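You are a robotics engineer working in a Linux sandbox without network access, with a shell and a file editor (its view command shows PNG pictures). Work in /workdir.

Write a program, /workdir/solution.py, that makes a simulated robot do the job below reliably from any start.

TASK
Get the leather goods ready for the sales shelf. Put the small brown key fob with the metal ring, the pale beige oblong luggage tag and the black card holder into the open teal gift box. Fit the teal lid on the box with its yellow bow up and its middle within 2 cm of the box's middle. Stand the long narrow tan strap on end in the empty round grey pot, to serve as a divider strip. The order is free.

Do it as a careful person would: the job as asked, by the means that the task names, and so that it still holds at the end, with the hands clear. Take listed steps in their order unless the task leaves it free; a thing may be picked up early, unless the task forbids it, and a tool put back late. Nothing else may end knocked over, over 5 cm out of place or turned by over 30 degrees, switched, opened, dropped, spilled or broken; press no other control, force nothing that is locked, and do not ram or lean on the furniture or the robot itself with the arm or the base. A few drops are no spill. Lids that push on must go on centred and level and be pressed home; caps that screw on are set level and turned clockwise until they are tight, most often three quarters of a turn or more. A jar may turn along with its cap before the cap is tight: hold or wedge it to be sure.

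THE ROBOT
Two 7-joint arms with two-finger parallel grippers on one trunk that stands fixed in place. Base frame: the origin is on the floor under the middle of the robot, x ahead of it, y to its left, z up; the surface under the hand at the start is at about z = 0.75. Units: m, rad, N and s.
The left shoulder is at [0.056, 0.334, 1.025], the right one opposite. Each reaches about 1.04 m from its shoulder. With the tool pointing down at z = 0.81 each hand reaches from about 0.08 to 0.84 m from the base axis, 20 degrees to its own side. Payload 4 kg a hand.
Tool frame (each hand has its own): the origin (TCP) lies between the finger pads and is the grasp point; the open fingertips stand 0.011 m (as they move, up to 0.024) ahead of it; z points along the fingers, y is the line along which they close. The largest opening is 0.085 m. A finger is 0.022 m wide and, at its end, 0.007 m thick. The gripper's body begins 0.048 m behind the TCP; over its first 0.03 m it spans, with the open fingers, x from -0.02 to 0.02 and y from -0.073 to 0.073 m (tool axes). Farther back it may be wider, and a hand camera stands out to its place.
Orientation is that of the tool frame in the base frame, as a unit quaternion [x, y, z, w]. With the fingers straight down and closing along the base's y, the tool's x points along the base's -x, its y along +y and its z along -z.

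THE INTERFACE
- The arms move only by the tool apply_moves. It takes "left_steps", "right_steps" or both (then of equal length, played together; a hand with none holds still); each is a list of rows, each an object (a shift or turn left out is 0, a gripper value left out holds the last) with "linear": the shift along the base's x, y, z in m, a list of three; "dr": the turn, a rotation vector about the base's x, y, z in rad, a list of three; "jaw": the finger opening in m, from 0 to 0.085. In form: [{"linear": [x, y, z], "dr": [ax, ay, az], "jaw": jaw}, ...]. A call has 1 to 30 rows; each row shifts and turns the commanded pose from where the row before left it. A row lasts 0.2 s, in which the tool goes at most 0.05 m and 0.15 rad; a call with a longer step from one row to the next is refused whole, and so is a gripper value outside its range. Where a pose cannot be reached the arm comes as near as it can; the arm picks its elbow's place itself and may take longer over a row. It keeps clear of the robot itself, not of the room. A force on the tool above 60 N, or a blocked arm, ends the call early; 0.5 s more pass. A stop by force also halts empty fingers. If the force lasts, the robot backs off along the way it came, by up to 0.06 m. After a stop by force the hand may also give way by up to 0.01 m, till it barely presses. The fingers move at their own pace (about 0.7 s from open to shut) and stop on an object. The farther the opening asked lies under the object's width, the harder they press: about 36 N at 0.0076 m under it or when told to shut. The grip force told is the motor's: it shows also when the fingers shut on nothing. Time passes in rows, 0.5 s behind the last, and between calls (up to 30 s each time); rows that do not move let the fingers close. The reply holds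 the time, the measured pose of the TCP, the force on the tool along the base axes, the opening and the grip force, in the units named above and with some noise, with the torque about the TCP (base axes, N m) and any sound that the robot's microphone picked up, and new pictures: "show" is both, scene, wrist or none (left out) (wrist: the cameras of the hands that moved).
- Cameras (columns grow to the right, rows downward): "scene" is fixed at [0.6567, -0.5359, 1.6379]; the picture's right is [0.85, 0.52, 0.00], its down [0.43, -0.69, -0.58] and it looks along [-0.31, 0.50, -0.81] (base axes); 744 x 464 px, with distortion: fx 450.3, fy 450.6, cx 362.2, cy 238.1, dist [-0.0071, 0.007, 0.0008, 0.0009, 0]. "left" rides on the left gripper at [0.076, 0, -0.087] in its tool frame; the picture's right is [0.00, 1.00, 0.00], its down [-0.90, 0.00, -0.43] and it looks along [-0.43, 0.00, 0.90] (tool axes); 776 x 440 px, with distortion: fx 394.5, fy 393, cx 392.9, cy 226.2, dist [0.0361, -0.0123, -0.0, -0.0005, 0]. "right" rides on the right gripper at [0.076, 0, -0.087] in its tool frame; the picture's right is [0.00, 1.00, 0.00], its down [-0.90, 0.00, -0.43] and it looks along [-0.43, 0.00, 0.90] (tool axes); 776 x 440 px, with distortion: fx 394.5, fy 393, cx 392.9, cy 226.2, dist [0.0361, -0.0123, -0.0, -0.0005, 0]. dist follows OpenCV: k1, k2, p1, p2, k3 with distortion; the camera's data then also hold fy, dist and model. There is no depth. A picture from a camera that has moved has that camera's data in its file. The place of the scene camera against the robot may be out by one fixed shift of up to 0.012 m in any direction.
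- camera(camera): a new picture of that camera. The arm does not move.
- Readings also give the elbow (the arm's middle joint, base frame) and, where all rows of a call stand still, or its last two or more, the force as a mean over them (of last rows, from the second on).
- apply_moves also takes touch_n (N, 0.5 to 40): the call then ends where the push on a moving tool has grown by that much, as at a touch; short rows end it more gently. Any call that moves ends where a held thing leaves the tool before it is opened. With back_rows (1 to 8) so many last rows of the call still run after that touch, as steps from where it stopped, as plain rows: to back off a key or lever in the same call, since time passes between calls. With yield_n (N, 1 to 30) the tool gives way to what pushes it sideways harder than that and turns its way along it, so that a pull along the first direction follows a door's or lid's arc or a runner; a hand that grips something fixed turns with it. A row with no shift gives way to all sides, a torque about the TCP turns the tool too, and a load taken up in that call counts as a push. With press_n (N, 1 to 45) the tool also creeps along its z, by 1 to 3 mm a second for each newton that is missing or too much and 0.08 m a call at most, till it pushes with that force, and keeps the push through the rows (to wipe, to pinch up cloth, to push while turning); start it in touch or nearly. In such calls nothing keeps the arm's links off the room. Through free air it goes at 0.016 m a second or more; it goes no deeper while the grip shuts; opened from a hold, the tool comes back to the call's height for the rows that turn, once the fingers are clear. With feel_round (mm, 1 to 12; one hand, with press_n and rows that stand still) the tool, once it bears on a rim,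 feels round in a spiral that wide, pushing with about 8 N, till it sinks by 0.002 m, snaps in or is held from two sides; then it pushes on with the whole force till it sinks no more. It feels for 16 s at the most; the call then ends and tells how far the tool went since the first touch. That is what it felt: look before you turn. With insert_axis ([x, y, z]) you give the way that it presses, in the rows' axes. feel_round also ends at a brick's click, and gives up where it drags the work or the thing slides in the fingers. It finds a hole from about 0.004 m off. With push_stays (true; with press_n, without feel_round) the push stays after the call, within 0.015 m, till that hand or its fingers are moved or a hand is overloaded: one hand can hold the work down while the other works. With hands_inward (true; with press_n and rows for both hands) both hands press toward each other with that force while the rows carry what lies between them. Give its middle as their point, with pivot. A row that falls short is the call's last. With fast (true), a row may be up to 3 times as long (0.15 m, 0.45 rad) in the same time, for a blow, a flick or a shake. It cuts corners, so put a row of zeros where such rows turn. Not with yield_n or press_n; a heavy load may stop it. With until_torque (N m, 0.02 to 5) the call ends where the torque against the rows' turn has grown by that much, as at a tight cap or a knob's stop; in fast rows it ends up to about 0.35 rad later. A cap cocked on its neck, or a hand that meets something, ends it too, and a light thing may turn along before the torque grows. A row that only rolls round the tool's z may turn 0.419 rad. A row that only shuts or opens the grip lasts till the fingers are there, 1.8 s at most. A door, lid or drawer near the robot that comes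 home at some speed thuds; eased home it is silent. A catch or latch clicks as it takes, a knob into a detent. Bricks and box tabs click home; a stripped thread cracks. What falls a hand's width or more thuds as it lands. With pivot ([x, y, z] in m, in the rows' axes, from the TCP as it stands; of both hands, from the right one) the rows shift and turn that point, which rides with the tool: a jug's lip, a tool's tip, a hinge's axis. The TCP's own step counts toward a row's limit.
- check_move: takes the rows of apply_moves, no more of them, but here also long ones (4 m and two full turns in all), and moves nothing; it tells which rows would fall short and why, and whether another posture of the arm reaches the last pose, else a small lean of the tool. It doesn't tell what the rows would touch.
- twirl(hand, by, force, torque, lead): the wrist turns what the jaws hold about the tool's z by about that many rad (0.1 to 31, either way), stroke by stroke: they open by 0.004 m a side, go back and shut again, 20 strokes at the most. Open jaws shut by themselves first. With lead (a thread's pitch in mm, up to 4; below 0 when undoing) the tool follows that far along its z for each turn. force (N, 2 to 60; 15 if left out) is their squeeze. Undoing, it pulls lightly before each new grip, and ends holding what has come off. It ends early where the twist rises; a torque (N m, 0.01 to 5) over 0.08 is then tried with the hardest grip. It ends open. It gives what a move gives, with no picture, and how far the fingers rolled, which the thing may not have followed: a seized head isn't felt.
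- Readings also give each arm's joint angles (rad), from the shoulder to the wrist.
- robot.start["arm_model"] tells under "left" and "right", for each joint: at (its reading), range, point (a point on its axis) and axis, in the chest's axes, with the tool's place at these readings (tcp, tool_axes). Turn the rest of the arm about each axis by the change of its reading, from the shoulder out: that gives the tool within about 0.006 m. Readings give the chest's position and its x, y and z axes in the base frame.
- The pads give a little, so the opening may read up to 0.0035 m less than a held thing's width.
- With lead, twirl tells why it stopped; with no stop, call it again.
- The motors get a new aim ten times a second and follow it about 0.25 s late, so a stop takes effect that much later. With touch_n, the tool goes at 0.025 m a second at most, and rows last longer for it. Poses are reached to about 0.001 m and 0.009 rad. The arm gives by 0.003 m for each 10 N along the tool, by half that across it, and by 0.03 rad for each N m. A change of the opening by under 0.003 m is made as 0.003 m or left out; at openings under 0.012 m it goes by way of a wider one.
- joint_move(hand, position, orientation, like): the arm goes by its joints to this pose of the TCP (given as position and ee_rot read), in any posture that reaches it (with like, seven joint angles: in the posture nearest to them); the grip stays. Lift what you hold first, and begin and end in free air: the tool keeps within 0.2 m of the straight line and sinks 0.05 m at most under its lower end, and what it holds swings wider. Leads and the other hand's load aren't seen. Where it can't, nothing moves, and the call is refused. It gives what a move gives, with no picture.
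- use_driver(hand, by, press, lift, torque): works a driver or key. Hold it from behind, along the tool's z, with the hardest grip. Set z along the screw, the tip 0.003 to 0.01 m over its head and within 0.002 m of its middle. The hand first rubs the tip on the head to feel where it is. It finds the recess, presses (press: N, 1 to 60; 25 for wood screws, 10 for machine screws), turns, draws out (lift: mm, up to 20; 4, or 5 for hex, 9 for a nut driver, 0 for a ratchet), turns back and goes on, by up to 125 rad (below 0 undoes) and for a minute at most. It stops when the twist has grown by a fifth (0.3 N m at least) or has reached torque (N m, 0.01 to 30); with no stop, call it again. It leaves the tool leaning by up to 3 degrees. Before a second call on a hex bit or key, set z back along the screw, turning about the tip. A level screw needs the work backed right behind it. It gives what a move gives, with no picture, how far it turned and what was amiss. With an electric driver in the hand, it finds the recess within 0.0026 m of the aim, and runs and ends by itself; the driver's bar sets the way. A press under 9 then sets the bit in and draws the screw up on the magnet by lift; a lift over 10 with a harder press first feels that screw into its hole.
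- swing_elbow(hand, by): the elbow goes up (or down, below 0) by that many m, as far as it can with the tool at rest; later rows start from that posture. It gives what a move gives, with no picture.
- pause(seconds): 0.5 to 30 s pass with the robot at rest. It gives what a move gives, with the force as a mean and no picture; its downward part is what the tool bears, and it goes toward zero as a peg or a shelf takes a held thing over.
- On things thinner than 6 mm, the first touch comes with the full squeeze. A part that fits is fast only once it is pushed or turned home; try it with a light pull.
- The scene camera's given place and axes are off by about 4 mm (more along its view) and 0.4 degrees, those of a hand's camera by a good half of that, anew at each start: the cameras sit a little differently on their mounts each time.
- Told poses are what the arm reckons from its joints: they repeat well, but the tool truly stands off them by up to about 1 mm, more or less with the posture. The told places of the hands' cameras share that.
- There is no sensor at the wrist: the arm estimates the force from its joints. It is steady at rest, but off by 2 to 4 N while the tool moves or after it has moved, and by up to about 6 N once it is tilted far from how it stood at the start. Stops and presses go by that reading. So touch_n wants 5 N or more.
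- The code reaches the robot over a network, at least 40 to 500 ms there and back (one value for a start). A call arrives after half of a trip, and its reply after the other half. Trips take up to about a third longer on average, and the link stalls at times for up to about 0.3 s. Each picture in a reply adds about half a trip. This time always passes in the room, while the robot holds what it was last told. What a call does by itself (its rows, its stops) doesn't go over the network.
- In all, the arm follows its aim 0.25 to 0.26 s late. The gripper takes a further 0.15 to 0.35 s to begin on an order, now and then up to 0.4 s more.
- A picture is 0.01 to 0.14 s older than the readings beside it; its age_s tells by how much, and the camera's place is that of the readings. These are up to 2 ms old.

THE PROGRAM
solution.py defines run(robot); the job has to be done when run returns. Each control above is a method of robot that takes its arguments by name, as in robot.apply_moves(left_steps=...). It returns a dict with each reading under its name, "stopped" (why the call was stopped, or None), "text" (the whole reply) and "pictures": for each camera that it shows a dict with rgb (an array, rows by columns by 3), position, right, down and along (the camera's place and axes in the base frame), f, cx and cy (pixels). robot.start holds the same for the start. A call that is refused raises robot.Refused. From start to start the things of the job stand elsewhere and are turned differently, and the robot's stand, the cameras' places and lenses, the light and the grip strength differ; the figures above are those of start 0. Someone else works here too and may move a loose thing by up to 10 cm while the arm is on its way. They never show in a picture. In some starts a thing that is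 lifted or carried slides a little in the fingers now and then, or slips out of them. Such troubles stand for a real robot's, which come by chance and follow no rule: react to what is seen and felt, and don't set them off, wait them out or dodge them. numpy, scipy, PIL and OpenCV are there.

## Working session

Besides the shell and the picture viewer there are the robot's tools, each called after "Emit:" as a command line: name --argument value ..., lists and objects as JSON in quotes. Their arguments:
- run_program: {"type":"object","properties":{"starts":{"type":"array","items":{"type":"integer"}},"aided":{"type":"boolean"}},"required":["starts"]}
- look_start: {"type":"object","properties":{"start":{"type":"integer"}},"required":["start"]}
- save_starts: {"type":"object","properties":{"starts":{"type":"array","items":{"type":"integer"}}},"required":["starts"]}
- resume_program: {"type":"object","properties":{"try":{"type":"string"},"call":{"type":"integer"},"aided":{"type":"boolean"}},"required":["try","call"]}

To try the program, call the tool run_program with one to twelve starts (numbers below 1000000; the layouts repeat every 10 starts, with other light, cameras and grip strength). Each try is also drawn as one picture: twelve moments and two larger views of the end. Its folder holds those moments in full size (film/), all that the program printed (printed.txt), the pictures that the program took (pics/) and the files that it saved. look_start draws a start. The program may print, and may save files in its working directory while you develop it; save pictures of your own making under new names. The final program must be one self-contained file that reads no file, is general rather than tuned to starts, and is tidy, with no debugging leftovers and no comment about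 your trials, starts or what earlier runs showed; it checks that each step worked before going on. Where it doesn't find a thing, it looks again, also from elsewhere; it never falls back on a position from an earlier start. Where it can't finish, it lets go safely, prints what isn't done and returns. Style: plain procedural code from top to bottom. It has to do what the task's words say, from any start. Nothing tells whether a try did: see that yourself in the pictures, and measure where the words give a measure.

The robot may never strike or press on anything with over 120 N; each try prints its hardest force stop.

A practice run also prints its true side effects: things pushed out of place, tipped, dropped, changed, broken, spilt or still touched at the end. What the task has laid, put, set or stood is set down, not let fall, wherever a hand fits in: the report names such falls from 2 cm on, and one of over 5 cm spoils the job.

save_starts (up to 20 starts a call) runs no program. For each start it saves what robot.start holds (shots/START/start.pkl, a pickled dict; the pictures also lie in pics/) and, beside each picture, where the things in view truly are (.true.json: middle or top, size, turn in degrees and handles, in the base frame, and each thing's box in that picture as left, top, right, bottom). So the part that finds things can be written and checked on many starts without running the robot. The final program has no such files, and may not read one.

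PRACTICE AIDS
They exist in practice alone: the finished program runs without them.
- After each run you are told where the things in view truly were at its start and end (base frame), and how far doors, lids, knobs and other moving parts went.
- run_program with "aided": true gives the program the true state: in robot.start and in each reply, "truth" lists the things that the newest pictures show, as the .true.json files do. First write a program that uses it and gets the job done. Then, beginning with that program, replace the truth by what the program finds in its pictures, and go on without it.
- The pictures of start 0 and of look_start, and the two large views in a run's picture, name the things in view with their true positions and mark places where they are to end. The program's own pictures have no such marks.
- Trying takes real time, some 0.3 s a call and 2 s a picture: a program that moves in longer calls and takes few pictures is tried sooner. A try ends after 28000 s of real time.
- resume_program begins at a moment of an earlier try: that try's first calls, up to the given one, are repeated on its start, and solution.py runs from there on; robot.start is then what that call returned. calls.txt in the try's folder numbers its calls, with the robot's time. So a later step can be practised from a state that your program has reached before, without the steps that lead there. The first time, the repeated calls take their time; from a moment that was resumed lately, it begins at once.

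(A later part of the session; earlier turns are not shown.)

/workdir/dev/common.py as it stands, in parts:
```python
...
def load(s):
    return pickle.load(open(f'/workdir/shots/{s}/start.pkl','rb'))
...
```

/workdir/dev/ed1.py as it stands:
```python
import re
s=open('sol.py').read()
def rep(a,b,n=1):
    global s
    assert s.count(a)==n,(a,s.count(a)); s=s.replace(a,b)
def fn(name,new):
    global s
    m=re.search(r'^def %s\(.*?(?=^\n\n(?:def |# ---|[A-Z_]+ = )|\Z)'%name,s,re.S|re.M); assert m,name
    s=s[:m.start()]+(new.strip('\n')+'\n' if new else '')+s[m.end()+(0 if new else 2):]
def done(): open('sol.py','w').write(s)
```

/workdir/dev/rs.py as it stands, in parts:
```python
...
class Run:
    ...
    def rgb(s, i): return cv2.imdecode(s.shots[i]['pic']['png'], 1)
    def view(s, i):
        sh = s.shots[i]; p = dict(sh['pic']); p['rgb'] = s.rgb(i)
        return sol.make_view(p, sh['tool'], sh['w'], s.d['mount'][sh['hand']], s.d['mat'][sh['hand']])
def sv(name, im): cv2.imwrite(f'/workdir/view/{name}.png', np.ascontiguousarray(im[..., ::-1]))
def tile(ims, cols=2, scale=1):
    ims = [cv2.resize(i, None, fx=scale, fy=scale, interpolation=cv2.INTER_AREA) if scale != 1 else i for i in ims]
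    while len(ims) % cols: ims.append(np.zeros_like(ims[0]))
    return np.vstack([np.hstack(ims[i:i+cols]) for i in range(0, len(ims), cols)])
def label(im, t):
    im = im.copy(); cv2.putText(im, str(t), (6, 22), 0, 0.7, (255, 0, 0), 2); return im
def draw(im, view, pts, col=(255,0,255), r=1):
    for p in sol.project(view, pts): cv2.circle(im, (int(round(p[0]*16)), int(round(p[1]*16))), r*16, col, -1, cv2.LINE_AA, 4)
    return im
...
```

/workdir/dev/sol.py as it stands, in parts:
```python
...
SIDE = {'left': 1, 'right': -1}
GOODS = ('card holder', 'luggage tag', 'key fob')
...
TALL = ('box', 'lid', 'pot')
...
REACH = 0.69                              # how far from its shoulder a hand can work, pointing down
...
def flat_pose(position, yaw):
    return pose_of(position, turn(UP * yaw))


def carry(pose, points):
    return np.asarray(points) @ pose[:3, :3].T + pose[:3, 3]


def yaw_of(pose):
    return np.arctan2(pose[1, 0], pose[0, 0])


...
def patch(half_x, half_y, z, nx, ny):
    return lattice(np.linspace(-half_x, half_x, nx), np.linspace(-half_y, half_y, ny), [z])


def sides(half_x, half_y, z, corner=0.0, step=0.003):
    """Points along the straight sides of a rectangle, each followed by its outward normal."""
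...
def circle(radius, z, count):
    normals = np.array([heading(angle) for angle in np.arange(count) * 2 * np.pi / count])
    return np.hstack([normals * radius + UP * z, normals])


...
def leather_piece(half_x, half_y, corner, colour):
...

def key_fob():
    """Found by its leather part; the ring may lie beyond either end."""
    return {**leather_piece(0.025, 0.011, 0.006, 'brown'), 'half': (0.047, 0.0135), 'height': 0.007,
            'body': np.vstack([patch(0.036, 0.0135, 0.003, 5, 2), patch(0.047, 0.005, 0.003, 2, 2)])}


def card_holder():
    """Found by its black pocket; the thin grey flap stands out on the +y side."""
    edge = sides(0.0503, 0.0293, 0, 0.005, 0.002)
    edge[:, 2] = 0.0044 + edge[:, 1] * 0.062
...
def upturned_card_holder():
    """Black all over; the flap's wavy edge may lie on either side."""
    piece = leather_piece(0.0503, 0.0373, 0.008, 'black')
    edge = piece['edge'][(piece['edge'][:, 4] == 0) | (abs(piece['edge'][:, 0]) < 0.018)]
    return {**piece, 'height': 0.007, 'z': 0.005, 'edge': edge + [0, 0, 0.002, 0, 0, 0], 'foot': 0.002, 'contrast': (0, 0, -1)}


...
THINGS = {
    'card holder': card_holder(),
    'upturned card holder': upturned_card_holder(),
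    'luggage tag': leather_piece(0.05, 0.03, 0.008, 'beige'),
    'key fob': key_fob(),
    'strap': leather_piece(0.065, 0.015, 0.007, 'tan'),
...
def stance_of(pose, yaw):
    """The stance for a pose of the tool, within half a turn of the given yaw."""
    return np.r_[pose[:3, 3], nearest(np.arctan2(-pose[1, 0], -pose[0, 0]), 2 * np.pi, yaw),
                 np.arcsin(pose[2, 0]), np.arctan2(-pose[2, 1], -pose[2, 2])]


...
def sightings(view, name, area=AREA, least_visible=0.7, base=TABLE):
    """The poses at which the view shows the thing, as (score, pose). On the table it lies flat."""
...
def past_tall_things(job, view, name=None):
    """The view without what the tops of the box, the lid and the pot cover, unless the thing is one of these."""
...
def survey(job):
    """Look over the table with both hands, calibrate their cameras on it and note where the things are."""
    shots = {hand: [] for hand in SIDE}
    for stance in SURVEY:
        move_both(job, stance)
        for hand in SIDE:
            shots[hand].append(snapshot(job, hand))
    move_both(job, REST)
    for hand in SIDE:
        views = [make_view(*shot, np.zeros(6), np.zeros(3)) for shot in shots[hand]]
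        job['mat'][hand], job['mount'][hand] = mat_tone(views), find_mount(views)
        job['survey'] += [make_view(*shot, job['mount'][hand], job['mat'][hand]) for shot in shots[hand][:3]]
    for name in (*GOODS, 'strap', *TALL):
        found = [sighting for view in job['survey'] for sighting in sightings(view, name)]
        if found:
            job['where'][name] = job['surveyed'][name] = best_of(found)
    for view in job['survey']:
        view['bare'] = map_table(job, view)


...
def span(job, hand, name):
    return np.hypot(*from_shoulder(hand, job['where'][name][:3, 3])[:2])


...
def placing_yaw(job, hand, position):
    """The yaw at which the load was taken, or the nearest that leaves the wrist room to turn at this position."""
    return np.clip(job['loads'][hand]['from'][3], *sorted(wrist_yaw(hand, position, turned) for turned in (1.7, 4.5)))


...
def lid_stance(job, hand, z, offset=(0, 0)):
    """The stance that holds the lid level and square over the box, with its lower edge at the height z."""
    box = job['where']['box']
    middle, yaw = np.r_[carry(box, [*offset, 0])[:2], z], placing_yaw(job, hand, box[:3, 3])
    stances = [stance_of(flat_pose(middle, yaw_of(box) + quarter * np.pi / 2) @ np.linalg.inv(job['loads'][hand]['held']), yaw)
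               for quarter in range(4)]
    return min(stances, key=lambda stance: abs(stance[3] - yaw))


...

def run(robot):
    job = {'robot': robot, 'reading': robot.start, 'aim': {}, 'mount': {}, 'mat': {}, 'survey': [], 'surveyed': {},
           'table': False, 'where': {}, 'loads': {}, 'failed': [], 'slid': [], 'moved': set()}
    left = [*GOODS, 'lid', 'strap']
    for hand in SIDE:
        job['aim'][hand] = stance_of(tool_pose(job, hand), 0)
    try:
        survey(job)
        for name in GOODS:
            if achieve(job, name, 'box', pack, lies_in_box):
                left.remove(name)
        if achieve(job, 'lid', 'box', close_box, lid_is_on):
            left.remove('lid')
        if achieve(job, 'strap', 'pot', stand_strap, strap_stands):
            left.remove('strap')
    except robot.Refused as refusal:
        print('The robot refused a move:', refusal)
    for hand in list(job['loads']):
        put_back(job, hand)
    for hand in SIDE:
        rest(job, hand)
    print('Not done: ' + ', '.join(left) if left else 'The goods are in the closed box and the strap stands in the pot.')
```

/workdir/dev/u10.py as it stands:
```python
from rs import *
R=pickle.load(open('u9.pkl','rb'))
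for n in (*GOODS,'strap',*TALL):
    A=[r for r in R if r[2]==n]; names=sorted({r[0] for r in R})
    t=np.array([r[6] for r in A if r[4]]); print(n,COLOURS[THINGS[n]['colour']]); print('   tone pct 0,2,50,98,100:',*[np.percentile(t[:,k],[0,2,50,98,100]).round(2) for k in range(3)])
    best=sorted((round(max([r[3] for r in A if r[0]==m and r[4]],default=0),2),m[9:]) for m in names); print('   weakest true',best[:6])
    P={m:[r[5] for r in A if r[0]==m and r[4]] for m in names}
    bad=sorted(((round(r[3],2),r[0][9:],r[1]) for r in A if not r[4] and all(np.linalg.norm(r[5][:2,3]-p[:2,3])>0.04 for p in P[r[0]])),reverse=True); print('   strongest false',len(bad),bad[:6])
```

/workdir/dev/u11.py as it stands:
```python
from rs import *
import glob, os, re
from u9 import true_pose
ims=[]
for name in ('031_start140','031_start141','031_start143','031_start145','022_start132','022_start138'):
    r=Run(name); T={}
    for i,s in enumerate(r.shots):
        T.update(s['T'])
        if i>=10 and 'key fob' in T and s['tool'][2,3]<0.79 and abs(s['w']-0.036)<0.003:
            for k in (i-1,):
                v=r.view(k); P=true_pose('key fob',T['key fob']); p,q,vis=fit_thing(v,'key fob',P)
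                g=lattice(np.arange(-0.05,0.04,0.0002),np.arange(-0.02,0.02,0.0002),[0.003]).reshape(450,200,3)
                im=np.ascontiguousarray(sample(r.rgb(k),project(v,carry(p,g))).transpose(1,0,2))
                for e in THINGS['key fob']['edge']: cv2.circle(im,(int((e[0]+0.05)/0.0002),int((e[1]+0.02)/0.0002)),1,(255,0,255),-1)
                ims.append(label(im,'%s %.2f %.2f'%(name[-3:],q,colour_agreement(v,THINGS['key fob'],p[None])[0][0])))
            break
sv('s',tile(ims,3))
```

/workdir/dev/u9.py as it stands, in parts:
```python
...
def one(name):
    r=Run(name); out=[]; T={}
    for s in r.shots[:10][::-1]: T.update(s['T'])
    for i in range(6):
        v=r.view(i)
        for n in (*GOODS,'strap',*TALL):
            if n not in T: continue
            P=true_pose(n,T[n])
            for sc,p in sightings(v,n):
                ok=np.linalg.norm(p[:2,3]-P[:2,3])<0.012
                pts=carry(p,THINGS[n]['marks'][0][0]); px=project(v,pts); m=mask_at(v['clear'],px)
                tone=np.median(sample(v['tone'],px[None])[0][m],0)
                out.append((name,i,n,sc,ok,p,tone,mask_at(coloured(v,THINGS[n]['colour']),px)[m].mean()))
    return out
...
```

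View /workdir/view/s.png

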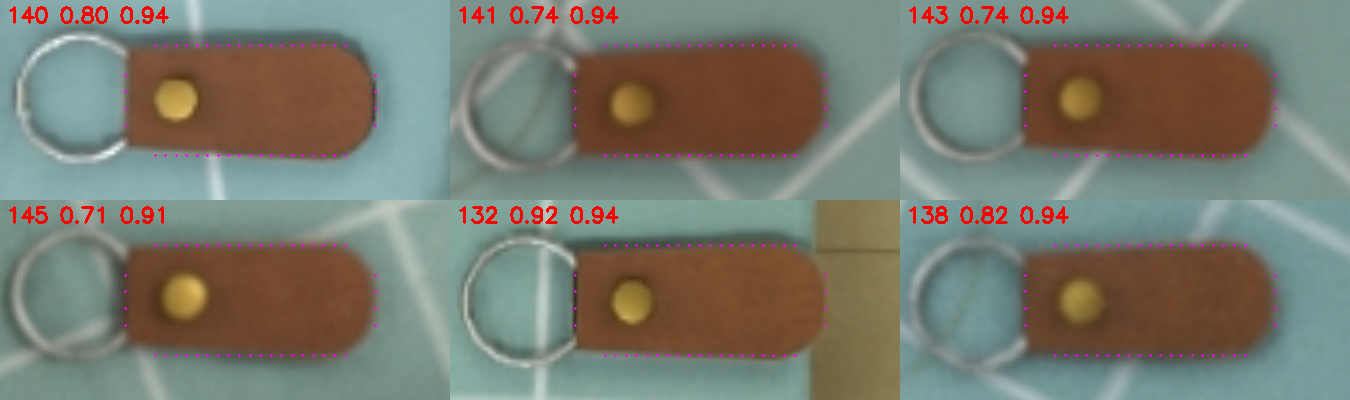

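```bash
cd /workdir/dev; cat > /tmp/e.py <<'EOF'
exec(open('ed1.py').read())
fn('key_fob','''
def key_fob():
    """Found by its leather part, which tapers from a round tail to the ring on the -x side."""
    edge, tail = sides(0.025, 0.0107, 0.0028, 0.004, 0.002), circle(0.0114, 0.0028, 36) + [0.0136, 0, 0, 0, 0, 0]
    edge[:, 1] *= 1 + 5 * edge[:, 0]
    return {**leather_piece(0.025, 0.011, 0.006, 'brown'), 'half': (0.047, 0.0135), 'height': 0.007, 'period': 2 * np.pi,
            'body': np.vstack([patch(0.036, 0.0135, 0.003, 5, 2), patch(0.047, 0.005, 0.003, 2, 2)]),
            'edge': np.vstack([edge[edge[:, 0] < 0.0136], tail[tail[:, 0] > 0.015]])}
''')
rep("""    for name in (*GOODS, 'strap', *TALL):
        found = [sighting for view in job['survey'] for sighting in sightings(view, name)]
""","""    for name in (*TALL, *GOODS, 'strap'):
        found = [sighting for view in job['survey'] for sighting in sightings(past_tall_things(job, view, name), name)]
""")
done()
EOF
python /tmp/e.py; python u11.py; sed -i "s/for n in (\*GOODS,'strap',\*TALL):/for n in (*GOODS,'strap'):/; s/sightings(v,n)/sightings(past_tall_things({'where':r.shots[10]['where']},v,n),n)/" u9.py; sed -i "s/for n in (\*GOODS,'strap',\*TALL):/for n in (*GOODS,'strap'):/; s/print('   tone.*//; s/(round(max(\[r\[3\]/(float(round(max([r[3]/; s/default=0),2),m/default=0),2)),m/" u10.py; OMP_NUM_THREADS=1 OPENBLAS_NUM_THREADS=1 python u9.py; python u10.py
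```

```text
52 1196
card holder ((0.12, -0.15, -3.0), (0.36, 0.1, -0.7))
   weakest true [(0.97, '104'), (0.97, '145'), (0.98, '112'), (0.98, '141'), (0.98, '7'), (0.99, '137')]
   strongest false 0 []
luggage tag ((0.31, -0.4, -1.2), (0.48, -0.15, 0.6))
   weakest true [(0.77, '9'), (0.79, '139'), (0.82, '109'), (0.82, '149'), (0.88, '107'), (0.89, '117')]
   strongest false 0 []
key fob ((0.55, -0.6, -2.0), (0.9, -0.2, -0.1))
   weakest true [(0.74, '7'), (0.8, '107'), (0.81, '112'), (0.81, '133'), (0.84, '102'), (0.84, '145')]
   strongest false 0 []
strap ((0.42, -0.58, -1.5), (0.68, -0.24, 0.3))
   weakest true [(0.71, '108'), (0.8, '138'), (0.91, '134'), (0.92, '104'), (0.92, '113'), (0.92, '4')]
   strongest false 2 [(np.float64(0.72), '112', 5), (np.float64(0.72), '112', 5)]
```

View /workdir/view/s.png

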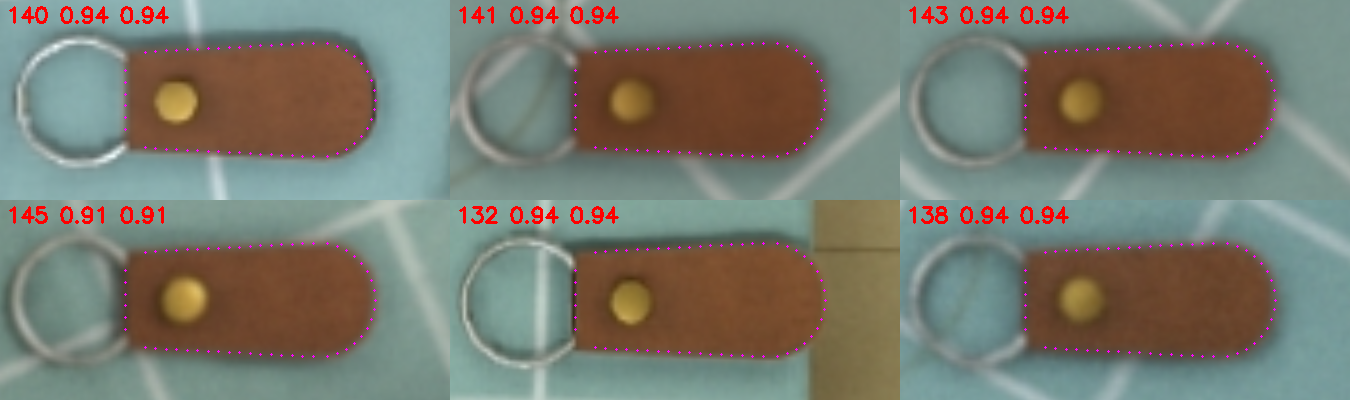

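```bash
cd /workdir/dev; cat > u12.py <<'EOF'
from rs import *
R=pickle.load(open('u9.pkl','rb')); ims=[]
for m,ok in (('018_start112',False),('017_start108',True),('022_start138',True),('022_start139',True)):
    n='strap' if m[-1]!='9' else 'luggage tag'
    A=max([r for r in R if r[0]==m and r[2]==n and r[4]==ok and (ok or r[1]==5)],key=lambda r:r[3]); r=Run(m); v=r.view(A[1]); im=r.rgb(A[1])
    print(m,A[1],A[3],A[5][:2,3],[ (x[1],round(x[3],2)) for x in R if x[0]==m and x[2]==n and x[4]])
    draw(im,v,carry(A[5],THINGS[n]['edge'][::3,:3])); ims.append(label(im,m[-3:]))
sv('s',tile(ims,2))
EOF
python u12.py
```

```text
018_start112 5 0.7174012855831038 [0.286  0.1439] [(0, np.float64(0.73)), (1, np.float64(1.0)), (2, np.float64(0.92)), (3, np.float64(1.0)), (4, np.float64(0.94)), (5, np.float64(0.97))]
017_start108 1 0.7121212121212122 [ 0.3214 -0.1537] [(0, np.float64(0.68)), (1, np.float64(0.71)), (4, np.float64(0.66)), (5, np.float64(0.62)), (5, np.float64(0.62))]
022_start138 1 0.803030303030303 [ 0.3218 -0.1545] [(0, np.float64(0.59)), (1, np.float64(0.8)), (4, np.float64(0.61)), (4, np.float64(0.62)), (5, np.float64(0.79)), (5, np.float64(0.78))]
022_start139 1 0.7888392857142856 [ 0.3928 -0.3766] [(1, np.float64(0.79)), (3, np.float64(0.76)), (5, np.float64(0.72))]
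```

View /workdir/view/s.png

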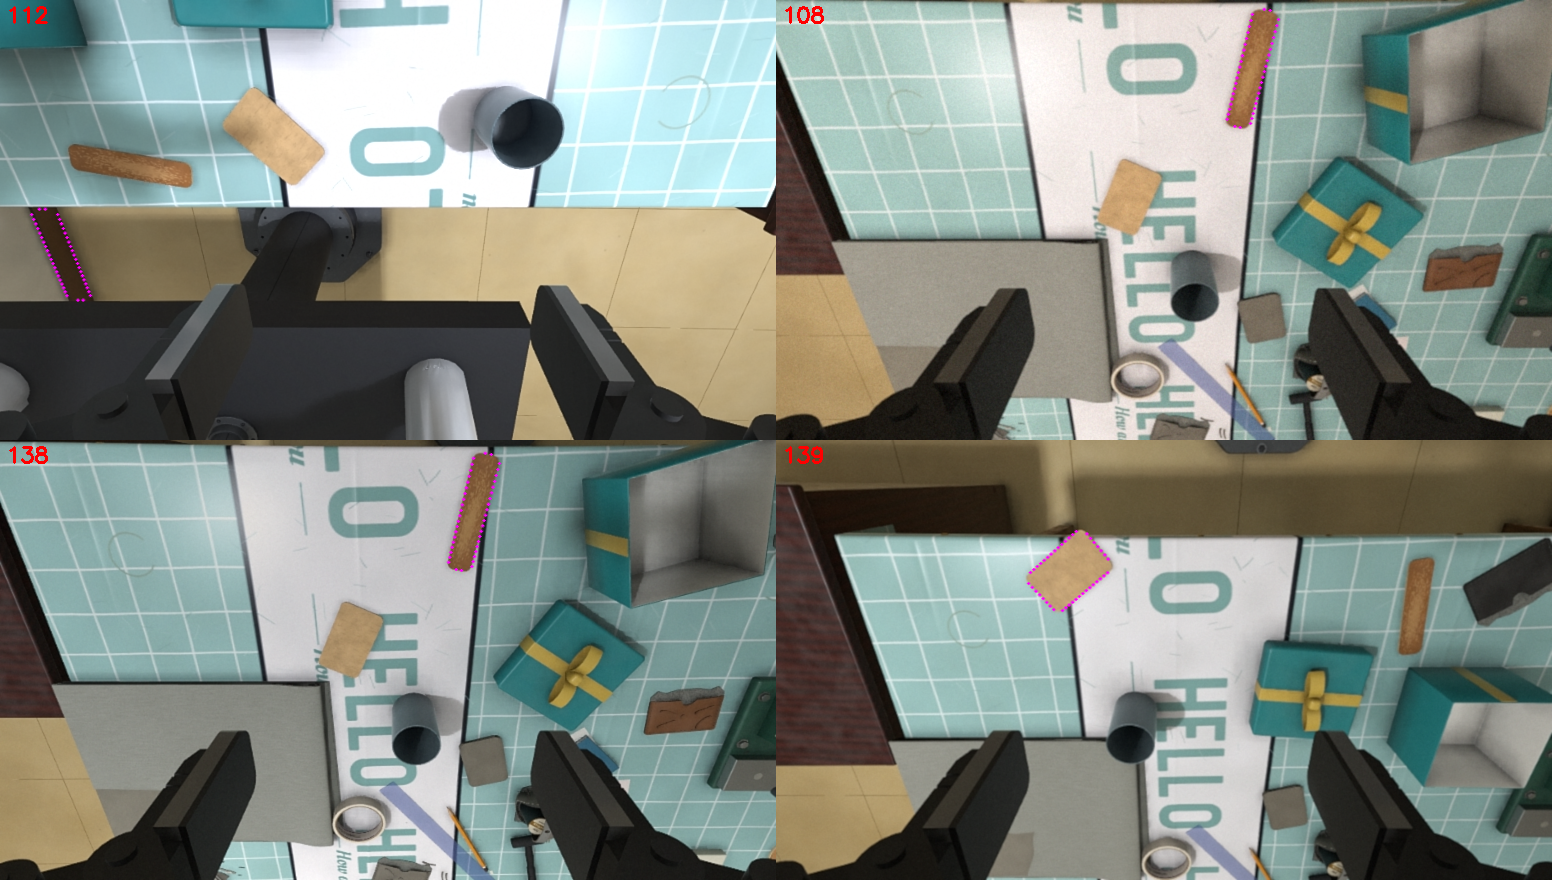

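```bash
cd /workdir/dev; cat > /tmp/e.py <<'EOF'
exec(open('ed1.py').read())
fn('best_of','''
def best_of(found):
    """The pose of the best sighting; sightings at the same place back each other up."""
    scores, poses = (np.array(column) for column in zip(*found))
    together = np.linalg.norm(poses[:, None, :3, 3] - poses[:, :3, 3], axis=2) < 0.01
    return poses[np.argmax(4 * scores + together @ scores)]
''')
done()
EOF
python /tmp/e.py; awk 'length>120{print FILENAME":"NR": "$0}' sol.py; python -m pyflakes sol.py
```

```text
sol.py:127:     return {**leather_piece(0.025, 0.011, 0.006, 'brown'), 'half': (0.047, 0.0135), 'height': 0.007, 'period': 2 * np.pi,
sol.py:153:     return {**piece, 'height': 0.007, 'z': 0.005, 'edge': edge + [0, 0, 0.002, 0, 0, 0], 'foot': 0.002, 'contrast': (0, 0, -1)}
sol.py:183:         'half': (0.0, 0.0), 'radius': 0.032, 'height': 0.085, 'period': 0.1, 'colour': 'slate', 'core': 0.03, 'z': 0.085,
sol.py:572:     return [{'linear': (b - a)[:3, 3].tolist(), 'dr': Rotation.from_matrix(b[:3, :3] @ a[:3, :3].T).as_rotvec().tolist()}
sol.py:854:     return min(SIDE, key=lambda hand: (max(span(job, hand, name), REACH), max(span(job, hand, name), span(job, hand, target))))
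sol.py:865:     """All ways to take the thing at this pose, best first, as (cost, room between the hand and all but skip, stance)."""
sol.py:898:     return [(stance, shift) for place, stance, shift in job['slid'] if np.linalg.norm(job['where'][name][:3, 3] - place) < 0.015]
sol.py:962:     ring = np.vstack([circle(0.5, 0, 6), circle(1, 0, 12)])[:, :3] * (THINGS[name]['half'][0] + 0.2 * heights[..., None])
sol.py:1044:     foot, head = sorted(carry(job['loads'][hand]['held'], [[-0.065, 0, 0.0015], [0.065, 0, 0.0015]]), key=lambda end: end[0])
sol.py:1264:     stances = [stance_of(flat_pose(middle, yaw_of(box) + quarter * np.pi / 2) @ np.linalg.inv(job['loads'][hand]['held']), yaw)
sol.py:1338:     """Repeat a step until the check shows the thing at its target, as long as both can be found. True if it is there."""
sol.py:1376:     print('Not done: ' + ', '.join(left) if left else 'The goods are in the closed box and the strap stands in the pot.')
python3.13: No module named pyflakes
```

```bash
cd /workdir/dev; cat > /tmp/e.py <<'EOF'
exec(open('ed1.py').read())
rep("""    return {**leather_piece(0.025, 0.011, 0.006, 'brown'), 'half': (0.047, 0.0135), 'height': 0.007, 'period': 2 * np.pi,
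            'body': np.vstack([patch(0.036, 0.0135, 0.003, 5, 2), patch(0.047, 0.005, 0.003, 2, 2)]),
            'edge': np.vstack([edge[edge[:, 0] < 0.0136], tail[tail[:, 0] > 0.015]])}""",
"""    return {
        **leather_piece(0.025, 0.011, 0.006, 'brown'), 'half': (0.047, 0.0135), 'height': 0.007, 'period': 2 * np.pi,
        'body': np.vstack([patch(0.036, 0.0135, 0.003, 5, 2), patch(0.047, 0.005, 0.003, 2, 2)]),
        'edge': np.vstack([edge[edge[:, 0] < 0.0136], tail[tail[:, 0] > 0.015]])}""")
rep("""    edge = piece['edge'][(piece['edge'][:, 4] == 0) | (abs(piece['edge'][:, 0]) < 0.018)]
    return {**piece, 'height': 0.007, 'z': 0.005, 'edge': edge + [0, 0, 0.002, 0, 0, 0], 'foot': 0.002, 'contrast': (0, 0, -1)}""",
"""    edge = piece['edge'][(piece['edge'][:, 4] == 0) | (abs(piece['edge'][:, 0]) < 0.018)] + [0, 0, 0.002, 0, 0, 0]
    return {**piece, 'height': 0.007, 'z': 0.005, 'edge': edge, 'foot': 0.002, 'contrast': (0, 0, -1)}""")
rep("""        'half': (0.0, 0.0), 'radius': 0.032, 'height': 0.085, 'period': 0.1, 'colour': 'slate', 'core': 0.03, 'z': 0.085,""",
"""        'half': (0, 0), 'radius': 0.032, 'height': 0.085, 'period': 0.1, 'colour': 'slate', 'core': 0.03, 'z': 0.085,""")
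rep("""    return [{'linear': (b - a)[:3, 3].tolist(), 'dr': Rotation.from_matrix(b[:3, :3] @ a[:3, :3].T).as_rotvec().tolist()}
            for a, b in zip(poses, poses[1:])]""",
"""    return [{'linear': (end - start)[:3, 3].tolist(),
             'dr': Rotation.from_matrix(end[:3, :3] @ start[:3, :3].T).as_rotvec().tolist()}
            for start, end in zip(poses, poses[1:])]""")
rep("""    return min(SIDE, key=lambda hand: (max(span(job, hand, name), REACH), max(span(job, hand, name), span(job, hand, target))))""",
"""    spans = {hand: (span(job, hand, name), span(job, hand, target)) for hand in SIDE}
    return min(SIDE, key=lambda hand: (max(spans[hand][0], REACH), max(spans[hand])))""")
rep('''"""All ways to take the thing at this pose, best first, as (cost, room between the hand and all but skip, stance)."""''',
    '''"""The ways to take the thing at this pose, best first, as (cost, the hand's room to all but skip, stance)."""''')
rep("""    return [(stance, shift) for place, stance, shift in job['slid'] if np.linalg.norm(job['where'][name][:3, 3] - place) < 0.015]""",
"""    here = job['where'][name][:3, 3]
    return [(stance, shift) for place, stance, shift in job['slid'] if np.linalg.norm(here - place) < 0.015]""")
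rep("""    ring = np.vstack([circle(0.5, 0, 6), circle(1, 0, 12)])[:, :3] * (THINGS[name]['half'][0] + 0.2 * heights[..., None])
""","""    scatter = THINGS[name]['half'][0] + 0.2 * heights[..., None]
    ring = np.vstack([circle(0.5, 0, 6), circle(1, 0, 12)])[:, :3] * scatter
""")
rep("""    foot, head = sorted(carry(job['loads'][hand]['held'], [[-0.065, 0, 0.0015], [0.065, 0, 0.0015]]), key=lambda end: end[0])
""","""    ends = carry(job['loads'][hand]['held'], [[-0.065, 0, 0.0015], [0.065, 0, 0.0015]])
    foot, head = sorted(ends, key=lambda end: end[0])
""")
rep("""    box = job['where']['box']
    middle, yaw = np.r_[carry(box, [*offset, 0])[:2], z], placing_yaw(job, hand, box[:3, 3])
    stances = [stance_of(flat_pose(middle, yaw_of(box) + quarter * np.pi / 2) @ np.linalg.inv(job['loads'][hand]['held']), yaw)
               for quarter in range(4)]
""","""    box, tool = job['where']['box'], np.linalg.inv(job['loads'][hand]['held'])
    middle, yaw = np.r_[carry(box, [*offset, 0])[:2], z], placing_yaw(job, hand, box[:3, 3])
    stances = [stance_of(flat_pose(middle, yaw_of(box) + quarter * np.pi / 2) @ tool, yaw) for quarter in range(4)]
""")
rep('''"""Repeat a step until the check shows the thing at its target, as long as both can be found. True if it is there."""''',
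    '''"""Repeat a step, as long as the thing and its target can be found, until the check shows it there. True if so."""''')
rep("""    print('Not done: ' + ', '.join(left) if left else 'The goods are in the closed box and the strap stands in the pot.')""",
"""    if undone:
        print('Not in place:', ', '.join(undone))
    else:
        print('The goods are in the closed box and the strap stands in the pot.')""")
rep("    left = [*GOODS, 'lid', 'strap']","    undone = [*GOODS, 'lid', 'strap']")
rep("left.remove(","undone.remove(",3)
rep("""def run(robot):
    job = {'robot': robot, 'reading': robot.start, 'aim': {}, 'mount': {}, 'mat': {}, 'survey': [], 'surveyed': {},
           'table': False, 'where': {}, 'loads': {}, 'failed': [], 'slid': [], 'moved': set()}
""","""def run(robot):
    job = {
        'robot': robot, 'reading': robot.start,
        'aim': {}, 'loads': {},                         # for each hand: its commanded stance and what it holds
        'mount': {}, 'mat': {},                         # for each camera: its offset and the tone of the mat
        'survey': [], 'surveyed': {}, 'table': False,   # the first views, the poses in them, the map of bare table
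        'where': {}, 'moved': set(),                    # the things' poses, and those that a hand has gripped
        'failed': [], 'slid': []}                       # the grasps that failed and the slides made
""")
done()
EOF
python /tmp/e.py; awk 'length>120{print FILENAME":"NR": "$0}' sol.py; python - <<'EOF'
import ast,re
src=open('sol.py').read(); t=ast.parse(src)
for n in t.body:
    if isinstance(n,ast.FunctionDef):
        if len(re.findall(r'\b'+n.name+r'\b',src))<2: print('unused fn',n.name)
        names=[x for x in ast.walk(n) if isinstance(x,ast.Name)]
        st={x.id for x in names if isinstance(x.ctx,ast.Store)}|{a.arg for a in n.args.args}; ld={x.id for x in names if isinstance(x.ctx,ast.Load)}
        if st-ld-{'_'}: print(n.name,'unused',st-ld-{'_'})
    elif isinstance(n,ast.Assign):
        k=n.targets[0].id
        if len(re.findall(r'\b'+k+r'\b',src))<2: print('unused const',k)
EOF
cp sol.py sol_v8.py; cp sol.py ../solution.py
```

```text
strap_stands unused {'name'}
unused fn run
```

```bash
cd /workdir && cmp solution.py dev/sol.py && echo same && wc -l solution.py && python -c "import ast;ast.parse(open('solution.py').read())" && ls
```

```text
same
1389 solution.py
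dev
pics
runs
shots
solution.py
start0
view
```

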